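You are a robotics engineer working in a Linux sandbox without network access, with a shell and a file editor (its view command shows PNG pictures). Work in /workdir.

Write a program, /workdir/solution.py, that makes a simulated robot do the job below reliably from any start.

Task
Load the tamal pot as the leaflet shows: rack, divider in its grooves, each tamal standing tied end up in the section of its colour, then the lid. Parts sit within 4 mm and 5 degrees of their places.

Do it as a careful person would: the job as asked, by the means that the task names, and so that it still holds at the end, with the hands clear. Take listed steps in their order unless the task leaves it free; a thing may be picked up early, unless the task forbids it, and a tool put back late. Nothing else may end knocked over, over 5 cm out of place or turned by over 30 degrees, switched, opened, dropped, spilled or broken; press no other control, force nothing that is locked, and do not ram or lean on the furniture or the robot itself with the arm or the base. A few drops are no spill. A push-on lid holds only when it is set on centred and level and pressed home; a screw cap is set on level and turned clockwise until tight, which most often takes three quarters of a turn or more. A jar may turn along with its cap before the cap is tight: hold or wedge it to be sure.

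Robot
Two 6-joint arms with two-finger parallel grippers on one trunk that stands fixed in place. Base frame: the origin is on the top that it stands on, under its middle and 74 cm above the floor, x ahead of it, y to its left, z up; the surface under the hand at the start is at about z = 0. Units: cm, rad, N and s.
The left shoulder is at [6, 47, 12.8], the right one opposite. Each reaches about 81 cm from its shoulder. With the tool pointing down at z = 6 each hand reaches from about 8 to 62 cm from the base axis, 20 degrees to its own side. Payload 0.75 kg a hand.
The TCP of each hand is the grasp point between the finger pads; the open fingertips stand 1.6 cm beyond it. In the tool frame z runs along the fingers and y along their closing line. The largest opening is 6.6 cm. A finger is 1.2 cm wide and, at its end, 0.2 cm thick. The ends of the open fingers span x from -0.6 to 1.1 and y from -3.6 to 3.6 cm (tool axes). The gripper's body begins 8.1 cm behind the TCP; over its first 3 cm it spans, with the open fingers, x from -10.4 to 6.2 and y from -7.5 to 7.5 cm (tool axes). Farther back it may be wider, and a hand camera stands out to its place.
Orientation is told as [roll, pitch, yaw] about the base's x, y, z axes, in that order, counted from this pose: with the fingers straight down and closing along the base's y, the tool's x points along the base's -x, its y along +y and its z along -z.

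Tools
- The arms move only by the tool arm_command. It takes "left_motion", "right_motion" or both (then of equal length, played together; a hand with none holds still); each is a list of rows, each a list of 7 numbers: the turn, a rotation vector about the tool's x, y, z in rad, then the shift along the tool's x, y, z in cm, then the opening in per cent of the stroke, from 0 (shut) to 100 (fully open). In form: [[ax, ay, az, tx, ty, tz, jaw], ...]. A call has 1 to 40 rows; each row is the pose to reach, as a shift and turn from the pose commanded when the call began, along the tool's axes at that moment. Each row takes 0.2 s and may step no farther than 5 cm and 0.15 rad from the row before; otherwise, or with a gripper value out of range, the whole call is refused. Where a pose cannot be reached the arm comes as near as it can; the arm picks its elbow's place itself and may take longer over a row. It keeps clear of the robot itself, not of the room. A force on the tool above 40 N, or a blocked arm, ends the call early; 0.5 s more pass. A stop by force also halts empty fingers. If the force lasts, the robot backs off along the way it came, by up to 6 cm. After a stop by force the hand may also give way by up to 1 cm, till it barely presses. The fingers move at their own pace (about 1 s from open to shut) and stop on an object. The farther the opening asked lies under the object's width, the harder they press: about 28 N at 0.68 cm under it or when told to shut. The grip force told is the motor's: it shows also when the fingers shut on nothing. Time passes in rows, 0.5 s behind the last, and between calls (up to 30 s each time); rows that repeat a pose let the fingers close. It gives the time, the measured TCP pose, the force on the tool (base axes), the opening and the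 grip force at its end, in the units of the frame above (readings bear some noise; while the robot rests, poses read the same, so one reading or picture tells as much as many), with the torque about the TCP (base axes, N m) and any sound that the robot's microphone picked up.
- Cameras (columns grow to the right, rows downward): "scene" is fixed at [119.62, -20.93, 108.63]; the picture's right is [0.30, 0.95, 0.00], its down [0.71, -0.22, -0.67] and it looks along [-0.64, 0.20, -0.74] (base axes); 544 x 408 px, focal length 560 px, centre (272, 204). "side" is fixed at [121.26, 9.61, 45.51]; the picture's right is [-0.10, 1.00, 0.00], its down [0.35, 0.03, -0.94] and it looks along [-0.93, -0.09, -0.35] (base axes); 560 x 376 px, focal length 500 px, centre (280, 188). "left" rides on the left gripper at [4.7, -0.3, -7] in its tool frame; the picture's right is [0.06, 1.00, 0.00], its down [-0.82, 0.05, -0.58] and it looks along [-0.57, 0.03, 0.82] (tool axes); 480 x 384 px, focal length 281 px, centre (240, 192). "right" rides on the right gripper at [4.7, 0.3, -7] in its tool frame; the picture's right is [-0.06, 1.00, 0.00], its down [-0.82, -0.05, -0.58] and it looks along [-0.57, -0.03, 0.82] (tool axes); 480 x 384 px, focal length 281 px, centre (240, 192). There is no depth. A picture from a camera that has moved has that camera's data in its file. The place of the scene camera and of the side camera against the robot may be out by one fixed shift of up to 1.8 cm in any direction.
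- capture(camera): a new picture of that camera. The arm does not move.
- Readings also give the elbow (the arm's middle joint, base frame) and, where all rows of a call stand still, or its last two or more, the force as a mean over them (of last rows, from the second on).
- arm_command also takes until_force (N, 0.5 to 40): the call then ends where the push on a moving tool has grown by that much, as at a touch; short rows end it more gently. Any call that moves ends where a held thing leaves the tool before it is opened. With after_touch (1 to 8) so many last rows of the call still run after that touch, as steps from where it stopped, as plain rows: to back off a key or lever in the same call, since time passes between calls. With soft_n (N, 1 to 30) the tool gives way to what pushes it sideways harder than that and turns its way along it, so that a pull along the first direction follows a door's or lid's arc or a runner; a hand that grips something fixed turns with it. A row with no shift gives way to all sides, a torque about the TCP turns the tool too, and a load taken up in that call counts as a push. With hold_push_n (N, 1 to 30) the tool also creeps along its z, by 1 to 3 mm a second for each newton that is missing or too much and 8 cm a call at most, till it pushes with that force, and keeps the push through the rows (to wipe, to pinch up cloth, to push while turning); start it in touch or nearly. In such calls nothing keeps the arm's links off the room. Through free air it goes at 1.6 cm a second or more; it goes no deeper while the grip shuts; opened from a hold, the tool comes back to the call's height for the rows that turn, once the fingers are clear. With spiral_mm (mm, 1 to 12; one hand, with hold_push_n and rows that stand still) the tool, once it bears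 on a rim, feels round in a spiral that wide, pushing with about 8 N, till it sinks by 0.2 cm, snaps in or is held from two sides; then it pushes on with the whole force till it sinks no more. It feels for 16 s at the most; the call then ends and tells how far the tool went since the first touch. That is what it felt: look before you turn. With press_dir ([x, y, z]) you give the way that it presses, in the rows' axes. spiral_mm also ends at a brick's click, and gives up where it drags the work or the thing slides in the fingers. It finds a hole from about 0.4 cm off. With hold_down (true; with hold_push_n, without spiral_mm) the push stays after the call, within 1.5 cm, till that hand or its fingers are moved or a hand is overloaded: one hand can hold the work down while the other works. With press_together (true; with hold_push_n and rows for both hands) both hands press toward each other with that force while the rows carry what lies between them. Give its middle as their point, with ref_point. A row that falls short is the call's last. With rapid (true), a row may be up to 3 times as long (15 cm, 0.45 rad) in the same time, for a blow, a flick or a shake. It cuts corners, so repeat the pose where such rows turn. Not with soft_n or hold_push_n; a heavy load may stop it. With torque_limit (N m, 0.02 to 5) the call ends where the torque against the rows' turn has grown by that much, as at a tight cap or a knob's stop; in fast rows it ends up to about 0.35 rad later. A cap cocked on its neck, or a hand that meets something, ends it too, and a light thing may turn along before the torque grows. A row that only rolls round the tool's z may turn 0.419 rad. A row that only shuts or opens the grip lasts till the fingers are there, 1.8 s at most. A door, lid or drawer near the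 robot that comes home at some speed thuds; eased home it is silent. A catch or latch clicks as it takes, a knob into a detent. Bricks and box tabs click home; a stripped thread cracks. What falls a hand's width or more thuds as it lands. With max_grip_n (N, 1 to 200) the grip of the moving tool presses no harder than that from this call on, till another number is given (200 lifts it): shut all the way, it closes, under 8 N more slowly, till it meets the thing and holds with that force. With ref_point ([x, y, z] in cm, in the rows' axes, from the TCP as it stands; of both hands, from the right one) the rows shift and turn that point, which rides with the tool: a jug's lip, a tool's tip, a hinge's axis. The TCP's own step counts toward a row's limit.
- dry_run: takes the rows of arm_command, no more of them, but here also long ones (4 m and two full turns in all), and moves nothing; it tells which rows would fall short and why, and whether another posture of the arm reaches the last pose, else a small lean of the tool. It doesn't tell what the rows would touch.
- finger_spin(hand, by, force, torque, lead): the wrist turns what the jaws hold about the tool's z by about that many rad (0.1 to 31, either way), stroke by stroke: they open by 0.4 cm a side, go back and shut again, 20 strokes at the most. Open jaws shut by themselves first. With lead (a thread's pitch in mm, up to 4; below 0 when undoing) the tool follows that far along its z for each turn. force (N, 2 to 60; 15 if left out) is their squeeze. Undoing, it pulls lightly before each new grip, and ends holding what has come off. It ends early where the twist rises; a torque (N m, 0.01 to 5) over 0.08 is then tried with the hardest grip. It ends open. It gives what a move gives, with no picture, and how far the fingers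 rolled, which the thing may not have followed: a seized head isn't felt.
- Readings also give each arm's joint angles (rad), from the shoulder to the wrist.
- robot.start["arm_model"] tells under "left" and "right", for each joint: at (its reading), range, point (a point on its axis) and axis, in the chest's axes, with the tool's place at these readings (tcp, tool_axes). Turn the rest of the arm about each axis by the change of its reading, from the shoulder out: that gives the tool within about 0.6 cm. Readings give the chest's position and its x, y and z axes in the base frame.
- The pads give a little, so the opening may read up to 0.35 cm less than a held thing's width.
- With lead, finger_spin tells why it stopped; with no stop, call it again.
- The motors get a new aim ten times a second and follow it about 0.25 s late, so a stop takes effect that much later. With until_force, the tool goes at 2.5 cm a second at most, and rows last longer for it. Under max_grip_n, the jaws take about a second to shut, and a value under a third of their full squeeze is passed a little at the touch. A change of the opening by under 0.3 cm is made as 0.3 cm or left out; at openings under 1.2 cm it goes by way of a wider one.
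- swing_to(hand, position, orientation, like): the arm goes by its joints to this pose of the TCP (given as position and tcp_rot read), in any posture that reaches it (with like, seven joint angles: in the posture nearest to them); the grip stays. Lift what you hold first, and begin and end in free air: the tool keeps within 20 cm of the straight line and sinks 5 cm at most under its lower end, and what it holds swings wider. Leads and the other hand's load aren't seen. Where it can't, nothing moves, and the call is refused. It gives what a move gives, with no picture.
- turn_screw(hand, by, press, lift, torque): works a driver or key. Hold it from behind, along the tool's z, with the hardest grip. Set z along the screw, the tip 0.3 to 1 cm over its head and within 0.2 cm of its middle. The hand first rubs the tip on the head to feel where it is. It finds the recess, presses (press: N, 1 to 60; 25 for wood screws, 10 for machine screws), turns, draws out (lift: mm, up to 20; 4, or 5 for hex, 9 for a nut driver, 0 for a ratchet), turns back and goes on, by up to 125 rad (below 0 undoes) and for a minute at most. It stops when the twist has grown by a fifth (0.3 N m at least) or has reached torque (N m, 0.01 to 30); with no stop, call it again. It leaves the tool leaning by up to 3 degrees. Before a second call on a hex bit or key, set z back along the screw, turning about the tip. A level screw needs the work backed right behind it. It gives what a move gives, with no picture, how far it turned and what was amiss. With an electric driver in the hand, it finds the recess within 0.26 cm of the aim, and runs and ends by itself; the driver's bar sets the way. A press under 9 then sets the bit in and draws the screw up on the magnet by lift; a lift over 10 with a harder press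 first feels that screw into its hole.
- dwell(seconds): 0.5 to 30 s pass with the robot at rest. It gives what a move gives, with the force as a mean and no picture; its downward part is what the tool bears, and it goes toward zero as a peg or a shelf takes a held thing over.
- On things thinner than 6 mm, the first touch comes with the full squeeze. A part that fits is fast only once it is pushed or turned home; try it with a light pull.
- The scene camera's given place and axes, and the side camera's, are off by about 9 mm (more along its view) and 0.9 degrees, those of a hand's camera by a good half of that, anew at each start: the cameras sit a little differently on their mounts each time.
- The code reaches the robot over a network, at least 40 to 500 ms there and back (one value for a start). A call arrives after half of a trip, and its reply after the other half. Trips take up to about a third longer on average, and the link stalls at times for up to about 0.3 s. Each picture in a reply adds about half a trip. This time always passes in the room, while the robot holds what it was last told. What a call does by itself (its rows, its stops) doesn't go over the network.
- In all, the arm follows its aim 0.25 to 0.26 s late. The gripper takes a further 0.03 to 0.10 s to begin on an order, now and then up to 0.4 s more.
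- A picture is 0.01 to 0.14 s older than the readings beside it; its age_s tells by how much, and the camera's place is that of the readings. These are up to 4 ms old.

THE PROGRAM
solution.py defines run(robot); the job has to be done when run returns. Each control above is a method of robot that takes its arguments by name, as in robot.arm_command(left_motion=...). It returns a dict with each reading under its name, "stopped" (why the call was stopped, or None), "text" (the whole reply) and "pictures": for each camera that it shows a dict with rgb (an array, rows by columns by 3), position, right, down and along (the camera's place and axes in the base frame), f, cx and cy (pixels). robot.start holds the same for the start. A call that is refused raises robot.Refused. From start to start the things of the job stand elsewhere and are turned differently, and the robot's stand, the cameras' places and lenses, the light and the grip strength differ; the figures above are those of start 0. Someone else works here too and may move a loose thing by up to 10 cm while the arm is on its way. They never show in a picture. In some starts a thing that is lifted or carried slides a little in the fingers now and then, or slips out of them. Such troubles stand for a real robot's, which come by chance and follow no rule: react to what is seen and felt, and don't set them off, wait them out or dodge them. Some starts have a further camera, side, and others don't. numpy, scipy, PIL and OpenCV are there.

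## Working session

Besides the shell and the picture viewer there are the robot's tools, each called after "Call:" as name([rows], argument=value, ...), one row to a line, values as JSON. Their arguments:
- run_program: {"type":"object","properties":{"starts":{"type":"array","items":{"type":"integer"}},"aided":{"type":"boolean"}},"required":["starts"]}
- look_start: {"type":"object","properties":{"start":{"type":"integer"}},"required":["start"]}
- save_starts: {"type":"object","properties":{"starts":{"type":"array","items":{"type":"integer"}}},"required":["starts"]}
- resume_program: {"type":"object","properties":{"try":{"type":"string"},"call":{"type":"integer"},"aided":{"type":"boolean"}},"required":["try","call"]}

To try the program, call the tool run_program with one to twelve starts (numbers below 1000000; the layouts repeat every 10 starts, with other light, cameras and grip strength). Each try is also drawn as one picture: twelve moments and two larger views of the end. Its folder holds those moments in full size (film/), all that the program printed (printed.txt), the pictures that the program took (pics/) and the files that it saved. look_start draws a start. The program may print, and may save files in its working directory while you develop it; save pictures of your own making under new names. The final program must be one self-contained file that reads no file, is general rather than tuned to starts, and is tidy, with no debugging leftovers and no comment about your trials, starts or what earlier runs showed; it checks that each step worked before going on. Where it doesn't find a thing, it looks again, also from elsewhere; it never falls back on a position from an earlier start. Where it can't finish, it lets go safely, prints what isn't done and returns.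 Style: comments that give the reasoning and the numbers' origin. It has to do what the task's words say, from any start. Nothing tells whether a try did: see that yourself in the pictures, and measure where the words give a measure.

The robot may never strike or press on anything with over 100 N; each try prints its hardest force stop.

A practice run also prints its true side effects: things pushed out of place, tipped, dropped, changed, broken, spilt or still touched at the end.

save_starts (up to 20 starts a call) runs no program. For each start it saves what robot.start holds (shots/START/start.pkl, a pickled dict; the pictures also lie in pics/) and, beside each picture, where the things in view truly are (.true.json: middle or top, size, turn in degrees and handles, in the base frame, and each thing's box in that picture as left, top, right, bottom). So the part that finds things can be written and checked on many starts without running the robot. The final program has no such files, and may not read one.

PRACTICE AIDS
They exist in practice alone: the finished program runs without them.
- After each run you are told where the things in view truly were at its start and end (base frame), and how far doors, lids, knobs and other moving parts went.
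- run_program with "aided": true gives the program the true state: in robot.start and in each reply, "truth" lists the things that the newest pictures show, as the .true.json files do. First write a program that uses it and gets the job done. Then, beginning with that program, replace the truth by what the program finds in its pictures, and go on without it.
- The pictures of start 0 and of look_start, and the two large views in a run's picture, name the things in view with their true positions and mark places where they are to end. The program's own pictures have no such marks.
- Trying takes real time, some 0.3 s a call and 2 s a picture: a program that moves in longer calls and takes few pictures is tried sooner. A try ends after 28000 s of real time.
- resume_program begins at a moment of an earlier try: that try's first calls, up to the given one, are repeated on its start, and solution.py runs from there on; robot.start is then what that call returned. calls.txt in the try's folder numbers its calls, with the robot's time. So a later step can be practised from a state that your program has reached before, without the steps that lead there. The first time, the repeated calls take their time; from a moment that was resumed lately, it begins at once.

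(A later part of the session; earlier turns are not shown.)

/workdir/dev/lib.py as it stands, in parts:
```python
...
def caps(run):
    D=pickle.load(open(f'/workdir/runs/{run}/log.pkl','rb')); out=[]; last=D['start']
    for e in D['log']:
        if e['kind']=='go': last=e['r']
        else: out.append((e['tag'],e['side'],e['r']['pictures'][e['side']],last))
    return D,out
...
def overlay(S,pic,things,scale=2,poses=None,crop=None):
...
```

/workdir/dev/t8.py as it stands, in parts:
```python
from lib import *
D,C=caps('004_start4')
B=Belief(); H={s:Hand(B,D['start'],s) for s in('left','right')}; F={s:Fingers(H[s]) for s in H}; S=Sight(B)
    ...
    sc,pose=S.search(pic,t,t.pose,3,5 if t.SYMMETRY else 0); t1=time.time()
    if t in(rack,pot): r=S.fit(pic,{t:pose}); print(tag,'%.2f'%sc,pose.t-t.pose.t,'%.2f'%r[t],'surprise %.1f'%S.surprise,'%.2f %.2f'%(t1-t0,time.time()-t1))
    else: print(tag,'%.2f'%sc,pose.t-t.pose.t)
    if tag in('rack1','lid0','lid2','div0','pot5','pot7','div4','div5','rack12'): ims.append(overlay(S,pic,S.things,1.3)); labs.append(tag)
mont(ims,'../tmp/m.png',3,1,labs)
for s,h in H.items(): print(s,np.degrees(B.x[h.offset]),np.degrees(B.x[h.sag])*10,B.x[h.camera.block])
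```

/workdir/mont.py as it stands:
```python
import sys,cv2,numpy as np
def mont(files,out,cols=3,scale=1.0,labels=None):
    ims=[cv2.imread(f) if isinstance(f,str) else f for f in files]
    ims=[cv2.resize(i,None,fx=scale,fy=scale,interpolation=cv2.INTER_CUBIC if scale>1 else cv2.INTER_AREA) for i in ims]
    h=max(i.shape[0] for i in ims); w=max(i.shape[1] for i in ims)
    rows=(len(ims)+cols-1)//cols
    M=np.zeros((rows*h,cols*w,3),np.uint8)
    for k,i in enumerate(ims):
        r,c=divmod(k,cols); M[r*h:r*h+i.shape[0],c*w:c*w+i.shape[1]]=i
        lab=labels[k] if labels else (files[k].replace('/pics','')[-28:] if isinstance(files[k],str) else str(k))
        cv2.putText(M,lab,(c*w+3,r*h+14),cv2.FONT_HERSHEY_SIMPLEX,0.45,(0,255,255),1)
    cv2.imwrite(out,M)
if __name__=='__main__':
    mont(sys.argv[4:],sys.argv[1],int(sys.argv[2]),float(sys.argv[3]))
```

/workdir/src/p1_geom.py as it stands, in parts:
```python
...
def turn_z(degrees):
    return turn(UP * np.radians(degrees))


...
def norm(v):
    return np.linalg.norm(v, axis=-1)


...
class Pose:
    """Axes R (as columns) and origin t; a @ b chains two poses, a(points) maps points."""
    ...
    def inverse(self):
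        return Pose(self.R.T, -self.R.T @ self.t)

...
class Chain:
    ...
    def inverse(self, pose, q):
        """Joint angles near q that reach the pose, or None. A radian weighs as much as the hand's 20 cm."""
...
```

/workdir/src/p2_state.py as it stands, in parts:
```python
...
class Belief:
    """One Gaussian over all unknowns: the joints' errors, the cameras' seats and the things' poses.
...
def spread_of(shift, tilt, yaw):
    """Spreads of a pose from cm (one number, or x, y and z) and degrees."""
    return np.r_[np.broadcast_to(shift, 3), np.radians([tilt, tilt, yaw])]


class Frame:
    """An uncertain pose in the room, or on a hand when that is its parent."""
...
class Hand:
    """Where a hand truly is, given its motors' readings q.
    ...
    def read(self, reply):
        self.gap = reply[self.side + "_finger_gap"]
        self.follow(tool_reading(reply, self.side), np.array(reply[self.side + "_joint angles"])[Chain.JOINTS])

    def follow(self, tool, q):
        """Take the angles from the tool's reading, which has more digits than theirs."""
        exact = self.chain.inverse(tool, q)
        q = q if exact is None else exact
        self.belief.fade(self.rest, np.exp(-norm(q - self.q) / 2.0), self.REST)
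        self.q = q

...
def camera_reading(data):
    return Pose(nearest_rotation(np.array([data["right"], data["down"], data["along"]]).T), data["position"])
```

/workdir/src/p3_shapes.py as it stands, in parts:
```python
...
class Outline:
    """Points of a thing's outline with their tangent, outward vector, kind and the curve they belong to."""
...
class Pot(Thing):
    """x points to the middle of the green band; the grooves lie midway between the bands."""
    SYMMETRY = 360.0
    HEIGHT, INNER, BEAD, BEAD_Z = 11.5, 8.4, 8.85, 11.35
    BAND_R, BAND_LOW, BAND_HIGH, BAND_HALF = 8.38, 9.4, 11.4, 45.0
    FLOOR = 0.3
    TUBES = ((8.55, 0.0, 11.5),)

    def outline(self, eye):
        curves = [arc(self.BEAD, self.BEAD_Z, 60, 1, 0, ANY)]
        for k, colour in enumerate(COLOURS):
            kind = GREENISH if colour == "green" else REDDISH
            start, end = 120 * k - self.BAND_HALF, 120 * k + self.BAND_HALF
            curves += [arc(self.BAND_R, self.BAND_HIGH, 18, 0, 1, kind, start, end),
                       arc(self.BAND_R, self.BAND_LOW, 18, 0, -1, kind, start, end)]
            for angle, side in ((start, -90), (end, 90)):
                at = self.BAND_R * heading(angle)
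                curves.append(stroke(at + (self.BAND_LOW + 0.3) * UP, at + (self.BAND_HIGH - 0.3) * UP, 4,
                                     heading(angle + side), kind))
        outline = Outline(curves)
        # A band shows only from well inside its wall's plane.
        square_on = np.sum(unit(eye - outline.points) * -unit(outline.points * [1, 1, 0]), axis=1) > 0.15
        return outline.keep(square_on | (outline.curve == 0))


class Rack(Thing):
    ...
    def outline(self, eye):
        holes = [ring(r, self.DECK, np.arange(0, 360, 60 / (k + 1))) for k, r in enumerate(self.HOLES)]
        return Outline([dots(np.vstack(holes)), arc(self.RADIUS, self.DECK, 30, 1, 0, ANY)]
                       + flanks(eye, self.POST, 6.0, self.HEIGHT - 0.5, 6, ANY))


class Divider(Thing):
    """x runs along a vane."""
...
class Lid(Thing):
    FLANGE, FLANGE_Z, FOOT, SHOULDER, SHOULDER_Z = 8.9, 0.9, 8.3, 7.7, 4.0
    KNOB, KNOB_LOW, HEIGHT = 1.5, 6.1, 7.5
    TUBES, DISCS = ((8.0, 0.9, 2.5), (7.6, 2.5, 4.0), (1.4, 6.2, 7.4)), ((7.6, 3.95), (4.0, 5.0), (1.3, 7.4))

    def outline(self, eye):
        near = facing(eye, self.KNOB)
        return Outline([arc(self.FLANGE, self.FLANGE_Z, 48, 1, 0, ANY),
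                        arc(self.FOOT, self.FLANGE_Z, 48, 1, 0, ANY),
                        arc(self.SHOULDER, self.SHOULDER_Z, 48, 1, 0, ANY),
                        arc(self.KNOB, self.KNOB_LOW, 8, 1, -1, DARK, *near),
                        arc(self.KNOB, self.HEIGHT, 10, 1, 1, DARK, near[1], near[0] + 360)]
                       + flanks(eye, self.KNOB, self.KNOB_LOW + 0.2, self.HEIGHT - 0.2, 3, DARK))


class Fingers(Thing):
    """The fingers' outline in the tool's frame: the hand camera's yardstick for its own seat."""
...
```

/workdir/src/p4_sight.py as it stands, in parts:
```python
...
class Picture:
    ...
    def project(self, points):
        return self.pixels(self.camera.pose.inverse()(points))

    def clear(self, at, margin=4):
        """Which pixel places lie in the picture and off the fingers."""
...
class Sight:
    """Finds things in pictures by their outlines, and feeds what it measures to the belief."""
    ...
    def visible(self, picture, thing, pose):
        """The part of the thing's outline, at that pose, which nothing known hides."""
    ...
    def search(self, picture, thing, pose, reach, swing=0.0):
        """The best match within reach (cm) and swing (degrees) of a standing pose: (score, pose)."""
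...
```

View /workdir/tmp/m.png

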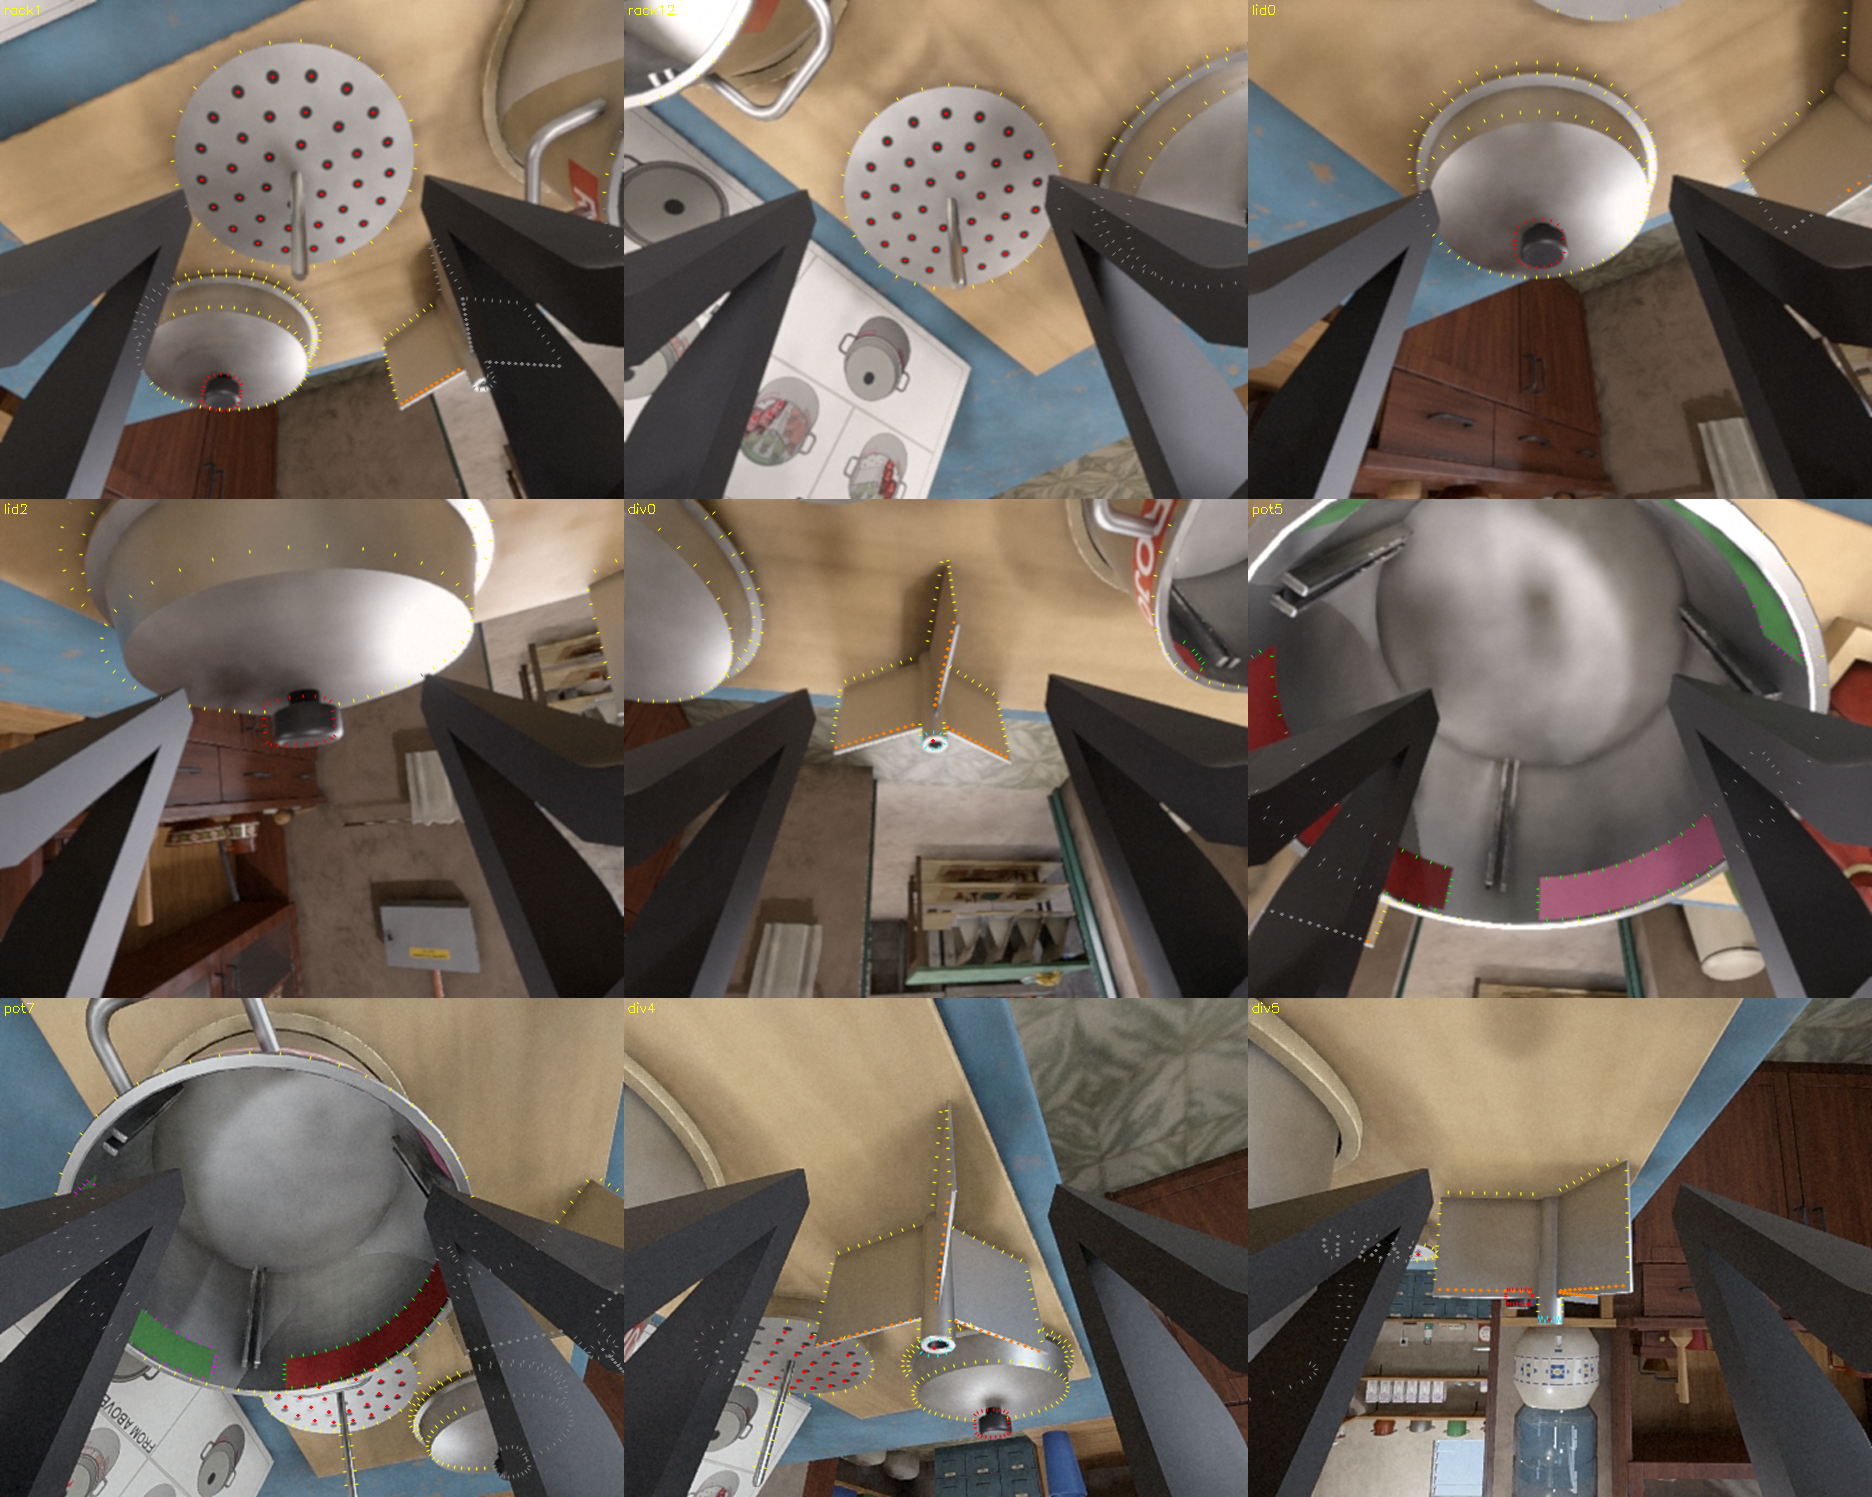

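```bash
cd /workdir/dev; cat > dims.py <<'E'
from lib import *
_oi=Outline.__init__
def oi(self,curves): _oi(self,curves); self.index=np.arange(len(self.points))
Outline.__init__=oi
class DimSight(Sight):
    def setup(s,spec):
        s.spec={}
        for t,items in spec.items():
            s.spec[t]=[]
            for name,sd in items:
                k=None
                if '.' in name: name,k=name.split('.'); k=int(k)
                v=getattr(t,name); s.spec[t].append((name,k,v if k is None else v[k],s.belief.add([sd]).start))
    def apply(s,t,bump=None):
        for name,k,v0,i in s.spec.get(t,[]):
            v=v0+s.belief.x[i]+(0.01 if i==bump else 0)
            if k is not None: l=list(getattr(t,name)); l[k]=v; v=tuple(l)
            setattr(t,name,v)
    def measure(s,pic,t,pose,reach):
        s.apply(t); p=Sight.measure(s,pic,t,pose,reach); eye=pose.inverse()(pic.camera.pose.t); o=t.outline(eye)
        idx=[int(np.argmin(norm(o.points-P)+10*(o.curve!=c))) for P,c in zip(p['points'],p['curve'])]
        p['base']=p['points'].copy(); p['x0']=s.belief.x.copy(); p['dP']={}
        for name,k,v0,i in s.spec.get(t,[]):
            s.apply(t,i); o2=t.outline(eye); j=np.searchsorted(o2.index,o.index[idx]).clip(0,len(o2.index)-1)
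            p['dP'][i]=(o2.points[j]-o.points[idx])/0.01*(o2.index[j]==o.index[idx])[:,None]
        s.apply(t); return p
    def misses(s,pic,p):
        p['points']=p['base']+sum(d*(s.belief.x[i]-p['x0'][i]) for i,d in p['dP'].items())
        m,J=Sight.misses(s,pic,p); pose=p['thing'].pose; a=pic.project(pose(p['points']))
        for i,d in p['dP'].items(): J[:,i]=np.sum((pic.project(pose(p['points']+0.01*d))-a)*p['normals'],1)/0.01
        return m,J
    def report(s):
        for t,l in s.spec.items():
            s.apply(t); print(t.name,' '.join('%s%s=%.2f(%.2f)'%(n,'' if k is None else k,v0+s.belief.x[i],np.sqrt(s.belief.P[i,i])) for n,k,v0,i in l))
E
cat > t9.py <<'E'
from dims import *
D,C=caps('004_start4')
pot,rack,div,lid=Pot('pot'),Rack('rack'),Divider('div'),Lid('lid')
lid.SHOULDER_Z=4.7; lid.FLANGE_Z=1.2; div.VANE=7.45; lid.FOOT=8.2
for it in range(3):
    B=Belief(); H={s:Hand(B,D['start'],s) for s in('left','right')}; F={s:Fingers(H[s]) for s in H}; S=DimSight(B)
    for t,xy,yaw in((pot,(27.95,-1.1),225),(rack,(42.8,-18),135),(div,(50.74,1.18),105),(lid,(62.8,-16.8),0)):
        t.frame=Frame(B,Pose(turn_z(yaw),(*xy,1.2)),spread_of([.04,.04,.01],.01,.1)); S.things.append(t)
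    S.setup({pot:[(n,.2) for n in('BEAD','BEAD_Z','BAND_R','BAND_LOW')]+[('BAND_HIGH',.08),('BAND_HALF',1)],rack:[('DECK',.4),('RADIUS',.1),('HOLES.0',.1),('HOLES.1',.1),('HOLES.2',.1),('POST',.1)],
       div:[('LENGTH',.2),('VANE',.3),('HUB',.1),('HEIGHT',.03)],lid:[(n,.3) for n in('FLANGE_Z','FOOT','SHOULDER','SHOULDER_Z','KNOB','KNOB_LOW')]+[('FLANGE',.1),('HEIGHT',.1)],
       **{F[s]:[('TIP_NEAR.0',.001)] for s in F}})
    seen=set(); ims=[];labs=[]
    for tag,side,data,last in C:
        h=H[side]; h.read(last); h.follow(camera_reading(data)@h.mount.inverse(),h.q)
        pic=Picture(data,h.camera,F[side])
        if side not in seen:
            seen.add(side); B.x[h.camera.block][:3]={'right':[.44,.29,-.55],'left':[.18,.1,-.47]}[side]
            for k in range(2): 
                P=B.P.copy(); print(side,S.fit(pic,{F[side]:h.pose}).values(),B.x[h.camera.block]); 
                if k==0: B.P=P
        t={'rac':rack,'pot':pot,'div':div,'lid':lid}.get(tag[:3])
        if t is None: continue
        sc,pose=S.search(pic,t,t.pose,2,3 if t.SYMMETRY else 0)
        x,P=B.x.copy(),B.P.copy(); S.fit(pic,{t:pose}); g={o:o.pose for o in S.things}
        g={o:p for o,p in g.items() if pic.clear(pic.project(p(S.visible(pic,o,p).points))).sum()>25}
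        x1=B.x.copy(); cam1=pic.camera.pose; B.x,B.P=x,P; move=pic.camera.pose@cam1.inverse()
        r=S.fit(pic,{o:move@p for o,p in g.items()}|({F[side]:h.pose} if tag in('rack6','pot7','pot1','div3') else {}))
        if it==2:
            print(tag,{o.name:round(float(v),2) for o,v in r.items()},'surprise %.1f'%S.surprise,np.degrees(B.x[h.rest]))
            if tag in('rack1','lid0','lid2','div0','pot5','pot7','div4','div5','rack12'): ims.append(overlay(S,pic,S.things+[F[side]],1.3)); labs.append(tag)
    S.report()
    for s,h in H.items(): print(s,np.degrees(B.x[h.offset]),np.degrees(B.x[h.sag])*10,B.x[h.camera.block][:3],np.degrees(B.x[h.camera.block][3:]))
    print([t.pose.t for t in S.things])
mont(ims,'../tmp/m.png',3,1,labs)
E
python3 t9.py
```

```text
right dict_values([np.float64(0.9285714285714286)]) [ 0.5   0.23 -0.51  0.   -0.01  0.  ]
right dict_values([np.float64(0.9285714285714286)]) [ 0.53  0.26 -0.48  0.01 -0.02  0.  ]
left dict_values([np.float64(0.8428571428571429)]) [ 0.24  0.2  -0.41 -0.   -0.01 -0.  ]
left dict_values([np.float64(0.8428571428571429)]) [ 0.26  0.19 -0.4  -0.   -0.01 -0.  ]
pot BEAD=8.90(0.02) BEAD_Z=11.41(0.03) BAND_R=8.41(0.02) BAND_LOW=9.32(0.03) BAND_HIGH=11.53(0.03) BAND_HALF=45.10(0.06)
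rack DECK=2.59(0.07) RADIUS=7.78(0.03) HOLES0=2.17(0.01) HOLES1=4.19(0.01) HOLES2=6.22(0.02) POST=0.30(0.10)
div LENGTH=8.43(0.02) VANE=7.40(0.02) HUB=0.88(0.01) HEIGHT=9.19(0.02)
lid FLANGE_Z=1.17(0.03) FOOT=8.13(0.02) SHOULDER=7.61(0.01) SHOULDER_Z=4.09(0.03) KNOB=1.26(0.02) KNOB_LOW=5.86(0.04) FLANGE=8.81(0.02) HEIGHT=7.57(0.03)
fingers TIP_NEAR0=0.96(0.00)
fingers TIP_NEAR0=0.96(0.00)
left [ 0.82 -0.91  0.56 -2.56  0.72  1.44] [ 0.    0.28 -0.36 -0.01  0.74  0.  ] [ 0.25  0.21 -0.39] [-0.06 -0.45  0.04]
right [-0.26 -1.05  1.64  2.37 -2.23  1.02] [ 0.    0.06 -0.19  0.12  0.41  0.  ] [ 0.5   0.34 -0.5 ] [ 0.61 -0.73  0.47]
[array([27.97, -1.23,  1.2 ]), array([ 42.82, -17.99,   1.2 ]), array([50.71,  1.26,  1.2 ]), array([ 62.78, -16.77,   1.2 ])]
right dict_values([np.float64(0.9285714285714286)]) [ 0.5   0.23 -0.51  0.   -0.01  0.  ]
right dict_values([np.float64(0.9285714285714286)]) [ 0.53  0.26 -0.48  0.01 -0.02  0.  ]
left dict_values([np.float64(0.8428571428571429)]) [ 0.24  0.2  -0.41 -0.   -0.01 -0.  ]
left dict_values([np.float64(0.8428571428571429)]) [ 0.26  0.19 -0.4  -0.   -0.01 -0.  ]
pot BEAD=8.91(0.02) BEAD_Z=11.43(0.03) BAND_R=8.42(0.02) BAND_LOW=9.32(0.03) BAND_HIGH=11.54(0.03) BAND_HALF=45.10(0.06)
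rack DECK=2.65(0.09) RADIUS=7.77(0.03) HOLES0=2.17(0.01) HOLES1=4.19(0.02) HOLES2=6.21(0.03) POST=0.30(0.10)
div LENGTH=8.46(0.02) VANE=7.41(0.02) HUB=0.89(0.01) HEIGHT=9.19(0.02)
lid FLANGE_Z=1.19(0.03) FOOT=8.14(0.02) SHOULDER=7.61(0.01) SHOULDER_Z=4.10(0.03) KNOB=1.23(0.02) KNOB_LOW=5.74(0.04) FLANGE=8.81(0.02) HEIGHT=7.61(0.03)
fingers TIP_NEAR0=0.96(0.00)
fingers TIP_NEAR0=0.96(0.00)
left [ 0.77 -0.41  0.39 -2.41  0.78  1.3 ] [ 0.    0.18 -0.34  0.04  0.69  0.  ] [ 0.24  0.2  -0.39] [-0.13 -0.43 -0.01]
right [-0.26 -1.14  1.45  2.35 -2.19  1.05] [ 0.    0.08 -0.13  0.11  0.38  0.  ] [ 0.5   0.32 -0.5 ] [ 0.56 -0.72  0.43]
[array([27.96, -1.23,  1.2 ]), array([ 42.81, -18.  ,   1.2 ]), array([50.72,  1.27,  1.2 ]), array([ 62.79, -16.78,   1.2 ])]
right dict_values([np.float64(0.9285714285714286)]) [ 0.5   0.23 -0.51  0.   -0.01  0.  ]
right dict_values([np.float64(0.9285714285714286)]) [ 0.53  0.26 -0.48  0.01 -0.02  0.  ]
rack0 {'rack': 0.95, 'div': 0.88, 'lid': 0.95} surprise 1.7 [ 0.   -0.    0.01  0.08 -0.06  0.04]
rack1 {'rack': 0.93, 'div': 0.89, 'lid': 0.88} surprise 0.8 [-0.    0.    0.01  0.06 -0.05  0.04]
rack2 {'rack': 0.95, 'div': 0.86, 'lid': 0.92} surprise 1.8 [-0.01  0.02  0.1   0.11 -0.06  0.06]
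rack3 {'div': 0.87, 'lid': 0.76} surprise 1.7 [ 0.02 -0.05 -0.   -0.05  0.02 -0.07]
rack4 {'div': 0.91, 'lid': 0.85} surprise 0.9 [-0.01 -0.03 -0.    0.02  0.    0.01]
rack5 {'rack': 0.82, 'lid': 0.94} surprise 1.4 [-0.03  0.01 -0.01  0.17 -0.17 -0.02]
rack6 {'pot': 0.82, 'div': 0.9, 'lid': 0.88, 'fingers': 0.89} surprise 2.0 [-0.03 -0.   -0.01 -0.23 -0.01 -0.08]
rack7 {'pot': 0.88, 'lid': 0.87} surprise 3.2 [-0.01  0.02  0.15 -0.35 -0.22 -0.21]
rack9 {'pot': 0.79, 'div': 0.91, 'lid': 0.89} surprise 1.4 [-0.01 -0.01  0.05 -0.13 -0.06 -0.03]
rack10 {'div': 0.89, 'lid': 0.88} surprise 0.7 [ 0.   -0.01 -0.02  0.06 -0.01  0.01]
rack11 {'div': 0.72, 'lid': 0.89} surprise 1.7 [-0.08 -0.02 -0.06  0.2  -0.26  0.08]
rack12 {'lid': 0.87} surprise 0.9 [-0.08 -0.03 -0.04 -0.04 -0.17  0.1 ]
rack13 {'div': 0.91, 'lid': 0.86} surprise 0.7 [ 0.01 -0.01 -0.02  0.06  0.06 -0.02]
lid0 {'lid': 0.94} surprise 1.6 [-0.08 -0.06  0.01 -0.07  0.1   0.04]
lid1 {'lid': 0.86} surprise 1.6 [-0.13 -0.11  0.04 -0.11  0.1   0.04]
lid2 {'lid': 0.67} surprise 1.9 [-0.13 -0.22 -0.01 -0.12  0.19  0.  ]
div0 {'div': 0.87, 'lid': 0.9} surprise 1.1 [ 0.01 -0.06  0.06 -0.07  0.1  -0.05]
pot0 {'pot': 0.82} surprise 3.5 [ 0.13  0.07  0.06  0.29 -0.29  0.  ]
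pot1 {'pot': 0.84, 'fingers': 0.73} surprise 2.3 [ 0.2   0.09  0.16  0.1  -0.44  0.06]
pot2 {'pot': 0.79} surprise 1.4 [ 0.22  0.11  0.2   0.11 -0.42  0.11]
pot3 {'pot': 0.76, 'div': 0.81, 'lid': 0.83} surprise 2.8 [-0.01  0.11  0.09  0.3  -0.55 -0.05]
pot4 {'pot': 0.81} surprise 1.5 [ 0.07  0.08  0.1   0.18 -0.17  0.01]
pot5 {'pot': 0.88} surprise 2.0 [ 0.04  0.16 -0.08  0.18 -0.14 -0.17]
left dict_values([np.float64(0.8428571428571429)]) [ 0.24  0.2  -0.41 -0.   -0.01 -0.  ]
left dict_values([np.float64(0.8428571428571429)]) [ 0.26  0.19 -0.4  -0.   -0.01 -0.  ]
pot6 {'pot': 0.76, 'lid': 0.45} surprise 2.3 [ 0.02 -0.    0.01 -0.12 -0.    0.04]
pot7 {'pot': 0.82, 'lid': 0.48, 'fingers': 0.79} surprise 4.0 [-0.    0.02 -0.01 -0.12 -0.17  0.04]
pot8 {'pot': 0.87, 'div': 0.37, 'lid': 0.46} surprise 2.2 [-0.05  0.05  0.   -0.17 -0.19 -0.09]
pot9 {'pot': 0.85} surprise 2.2 [-0.07 -0.02 -0.09  0.17  0.2   0.07]
div1 {'div': 0.52, 'lid': 0.87} surprise 4.5 [-0.07  0.11 -0.24  0.16  0.48 -0.35]
div2 {'div': 0.63, 'lid': 0.83} surprise 4.7 [-0.15  0.11 -0.48  0.19  0.73 -0.43]
div3 {'div': 0.54, 'lid': 0.89, 'fingers': 0.93} surprise 3.1 [-0.16  0.16 -0.48  0.23  0.46 -0.58]
div4 {'div': 0.82, 'lid': 0.76} surprise 2.4 [-0.09  0.14 -0.38  0.17  0.44 -0.21]
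div5 {'div': 0.79} surprise 0.8 [-0.03  0.11 -0.11  0.16  0.17 -0.03]
pot BEAD=8.91(0.02) BEAD_Z=11.44(0.03) BAND_R=8.42(0.02) BAND_LOW=9.33(0.03) BAND_HIGH=11.54(0.03) BAND_HALF=45.10(0.06)
rack DECK=2.66(0.09) RADIUS=7.76(0.03) HOLES0=2.16(0.01) HOLES1=4.18(0.02) HOLES2=6.20(0.02) POST=0.30(0.10)
div LENGTH=8.45(0.02) VANE=7.40(0.02) HUB=0.88(0.01) HEIGHT=9.19(0.02)
lid FLANGE_Z=1.18(0.03) FOOT=8.13(0.02) SHOULDER=7.61(0.01) SHOULDER_Z=4.09(0.03) KNOB=1.21(0.02) KNOB_LOW=5.66(0.03) FLANGE=8.81(0.02) HEIGHT=7.61(0.03)
fingers TIP_NEAR0=0.96(0.00)
fingers TIP_NEAR0=0.96(0.00)
left [ 0.79 -0.49  0.39 -2.46  0.78  1.36] [ 0.    0.2  -0.34  0.04  0.7   0.  ] [ 0.24  0.21 -0.39] [-0.09 -0.44  0.02]
right [-0.26 -1.15  1.49  2.36 -2.22  1.04] [ 0.    0.08 -0.14  0.1   0.39  0.  ] [ 0.51  0.32 -0.5 ] [ 0.56 -0.73  0.43]
[array([27.97, -1.23,  1.2 ]), array([ 42.8 , -18.01,   1.2 ]), array([50.73,  1.27,  1.2 ]), array([ 62.79, -16.77,   1.2 ])]
```

```bash
cd /workdir/dev; python3 - <<'E'
import re
s=open('t9.py').read()
s=s.replace("lid.SHOULDER_Z=4.7; lid.FLANGE_Z=1.2; div.VANE=7.45; lid.FOOT=8.2","""lid.SHOULDER_Z=4.1; lid.FLANGE_Z=1.18; div.VANE=7.4; lid.FOOT=8.13; lid.SHOULDER=7.6; lid.FLANGE=8.8; lid.KNOB=1.3; div.LENGTH=8.45; div.HUB=.88; rack.DECK=2.6; rack.DISCS=(); rack.RADIUS=7.75; rack.HOLES=(2.17,4.19,6.2)
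pot.BEAD=8.9; pot.TUBES=((8.65,0,11.5),); lid.TUBES=((7.8, 1.2, 2.5), (7.5, 2.5, 4.0), (1.2, 6.2, 7.3))
if len(sys.argv)>1: Hand.REST=Hand.REST*4""")
s=s.replace("print(side,S.fit(pic,{F[side]:h.pose}).values(),B.x[h.camera.block]);","S.fit(pic,{F[side]:h.pose});")
s=s.replace("    S.report()\n","    S.report() if it==2 else [S.apply(t) for t in S.things]\n    if it<2: continue\n")
open('t9.py','w').write(s)
E
python3 t9.py 1 | tail -9;  python3 t9.py | cut -c1-130
```

```text
pot BEAD=8.93(0.02) BEAD_Z=11.44(0.03) BAND_R=8.48(0.02) BAND_LOW=9.03(0.03) BAND_HIGH=11.27(0.03) BAND_HALF=45.09(0.06)
rack DECK=2.64(0.03) RADIUS=7.78(0.01) HOLES0=2.17(0.01) HOLES1=4.19(0.01) HOLES2=6.21(0.01) POST=0.40(0.01)
div LENGTH=8.46(0.02) VANE=7.41(0.02) HUB=0.88(0.01) HEIGHT=9.18(0.02)
lid FLANGE_Z=1.17(0.02) FOOT=8.14(0.02) SHOULDER=7.61(0.01) SHOULDER_Z=4.08(0.02) KNOB=1.48(0.01) KNOB_LOW=6.11(0.03) FLANGE=8.82(0.02) HEIGHT=7.40(0.03)
fingers TIP_NEAR0=0.96(0.00)
fingers TIP_NEAR0=0.96(0.00)
left [ 0.49  0.3  -0.75 -1.6   1.26  0.54] [ 0.    0.11 -0.15  0.07  0.03  0.  ] [ 0.25  0.16 -0.4 ] [-0.28 -0.44 -0.11]
right [-0.02 -0.25  0.94  1.81 -2.1   1.56] [ 0.   -0.13  0.08 -0.    0.14  0.  ] [ 0.5   0.27 -0.5 ] [ 0.36 -0.69  0.27]
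[array([27.93, -1.13,  1.2 ]), array([ 42.82, -18.01,   1.2 ]), array([50.75,  1.24,  1.2 ]), array([ 62.82, -16.81,   1.2 ])]
rack0 {'rack': 0.94, 'div': 0.88, 'lid': 0.93} surprise 1.8 [-0.   -0.    0.01  0.08 -0.06  0.04]
rack1 {'rack': 0.95, 'div': 0.89, 'lid': 0.87} surprise 0.8 [-0.    0.    0.01  0.07 -0.06  0.04]
rack2 {'rack': 0.94, 'div': 0.87, 'lid': 0.88} surprise 1.9 [-0.02  0.02  0.1   0.11 -0.07  0.06]
rack3 {'rack': 0.93, 'div': 0.89, 'lid': 0.78} surprise 2.1 [ 0.06 -0.03 -0.06  0.02  0.05  0.  ]
rack4 {'rack': 0.95, 'div': 0.91, 'lid': 0.87} surprise 1.1 [-0.01 -0.   -0.01  0.03 -0.02  0.01]
rack5 {'rack': 0.92, 'lid': 0.93} surprise 1.6 [-0.03 -0.    0.02  0.16 -0.21 -0.02]
rack6 {'pot': 0.8, 'rack': 0.96, 'div': 0.9, 'lid': 0.82, 'fingers': 0.91} surprise 2.2 [ 0.02 -0.06  0.06 -0.31  0.03 -0.  ]
rack7 {'pot': 0.8, 'rack': 0.93, 'lid': 0.88} surprise 4.4 [ 0.08 -0.13  0.23 -0.47 -0.06  0.  ]
rack9 {'pot': 0.86, 'rack': 0.95, 'div': 0.91, 'lid': 0.84} surprise 1.4 [ 0.06 -0.08  0.11 -0.19 -0.01  0.06]
rack10 {'rack': 0.94, 'div': 0.89, 'lid': 0.86} surprise 1.4 [-0.02  0.03 -0.02  0.11 -0.09 -0.02]
rack11 {'rack': 0.96, 'div': 0.67, 'lid': 0.89} surprise 2.3 [-0.04 -0.05  0.16  0.08 -0.33  0.04]
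rack12 {'rack': 0.93, 'lid': 0.87} surprise 2.1 [-0.04 -0.05  0.27 -0.12 -0.23  0.05]
rack13 {'rack': 0.96, 'div': 0.91, 'lid': 0.86} surprise 0.8 [ 0.01 -0.   -0.01  0.07 -0.06  0.01]
lid0 {'lid': 0.89} surprise 1.7 [-0.08 -0.02  0.04 -0.14  0.04  0.09]
lid1 {'lid': 0.84} surprise 1.7 [-0.14 -0.05  0.07 -0.21  0.01  0.1 ]
lid2 {'lid': 0.77} surprise 1.8 [-0.2  -0.1  -0.01 -0.25  0.07  0.03]
div0 {'div': 0.85, 'lid': 0.9} surprise 1.2 [-0.02 -0.01  0.06 -0.02  0.04 -0.11]
pot0 {'pot': 0.84, 'rack': 0.86} surprise 3.0 [ 0.16  0.04  0.07  0.25 -0.18 -0.06]
pot1 {'pot': 0.93, 'fingers': 0.71} surprise 2.3 [ 0.2   0.13  0.06  0.14 -0.19 -0.  ]
pot2 {'pot': 0.95} surprise 1.3 [ 0.2   0.15  0.09  0.18 -0.16  0.04]
pot3 {'pot': 0.89, 'div': 0.83, 'lid': 0.81} surprise 1.6 [ 0.18  0.12  0.04  0.15 -0.34  0.03]
pot4 {'pot': 0.93} surprise 1.2 [ 0.02  0.1   0.08  0.08 -0.   -0.05]
pot5 {'pot': 0.9} surprise 2.5 [ 0.04  0.21 -0.01  0.13 -0.14 -0.13]
pot6 {'pot': 0.78, 'rack': 0.71, 'lid': 0.91} surprise 2.1 [ 0.01  0.   -0.01 -0.08  0.06  0.01]
pot7 {'pot': 0.89, 'rack': 0.8, 'lid': 0.92, 'fingers': 0.79} surprise 4.7 [-0.01  0.04 -0.04 -0.04 -0.05  0.02]
pot8 {'pot': 0.88, 'rack': 0.8, 'div': 0.7, 'lid': 0.92} surprise 2.3 [-0.08  0.02 -0.05  0.06 -0.11 -0.03]
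pot9 {'pot': 0.92} surprise 1.0 [ 0.02  0.01 -0.02 -0.1  -0.03 -0.  ]
div1 {'div': 0.8, 'lid': 0.91} surprise 2.6 [ 0.07  0.02 -0.19 -0.03  0.14  0.05]
div2 {'div': 0.77, 'lid': 0.9} surprise 1.7 [ 0.07  0.02 -0.26  0.02  0.19  0.05]
div3 {'div': 0.72, 'lid': 0.89, 'fingers': 0.93} surprise 2.3 [ 0.04 -0.04 -0.33  0.08  0.21 -0.16]
div4 {'rack': 0.92, 'div': 0.83, 'lid': 0.86} surprise 2.8 [ 0.16  0.02 -0.08 -0.13  0.07  0.22]
div5 {'div': 0.82} surprise 2.8 [ 0.22  0.03  0.21  0.06 -0.06  0.05]
pot BEAD=8.94(0.02) BEAD_Z=11.46(0.03) BAND_R=8.50(0.02) BAND_LOW=9.07(0.03) BAND_HIGH=11.31(0.03) BAND_HALF=45.11(0.06)
rack DECK=2.64(0.02) RADIUS=7.78(0.01) HOLES0=2.17(0.00) HOLES1=4.19(0.01) HOLES2=6.21(0.01) POST=0.40(0.01)
div LENGTH=8.47(0.02) VANE=7.40(0.02) HUB=0.88(0.01) HEIGHT=9.18(0.02)
lid FLANGE_Z=1.17(0.02) FOOT=8.14(0.01) SHOULDER=7.61(0.01) SHOULDER_Z=4.08(0.02) KNOB=1.48(0.01) KNOB_LOW=6.12(0.03) FLANGE=8.82(
fingers TIP_NEAR0=0.96(0.00)
fingers TIP_NEAR0=0.96(0.00)
left [ 0.47 -0.27 -0.27 -1.88  1.31  0.56] [ 0.    0.21 -0.27  0.13 -0.06  0.  ] [ 0.21  0.16 -0.42] [-0.28 -0.15 -0.12]
right [-0.07 -1.14  1.73  2.07 -2.45  1.48] [ 0.    0.05 -0.16  0.07  0.37  0.  ] [ 0.47  0.29 -0.52] [ 0.4  -0.45  0.3 ]
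[array([27.94, -1.17,  1.2 ]), array([ 42.84, -18.  ,   1.2 ]), array([50.75,  1.28,  1.2 ]), array([ 62.84, -16.77,   1.2 ])]
```

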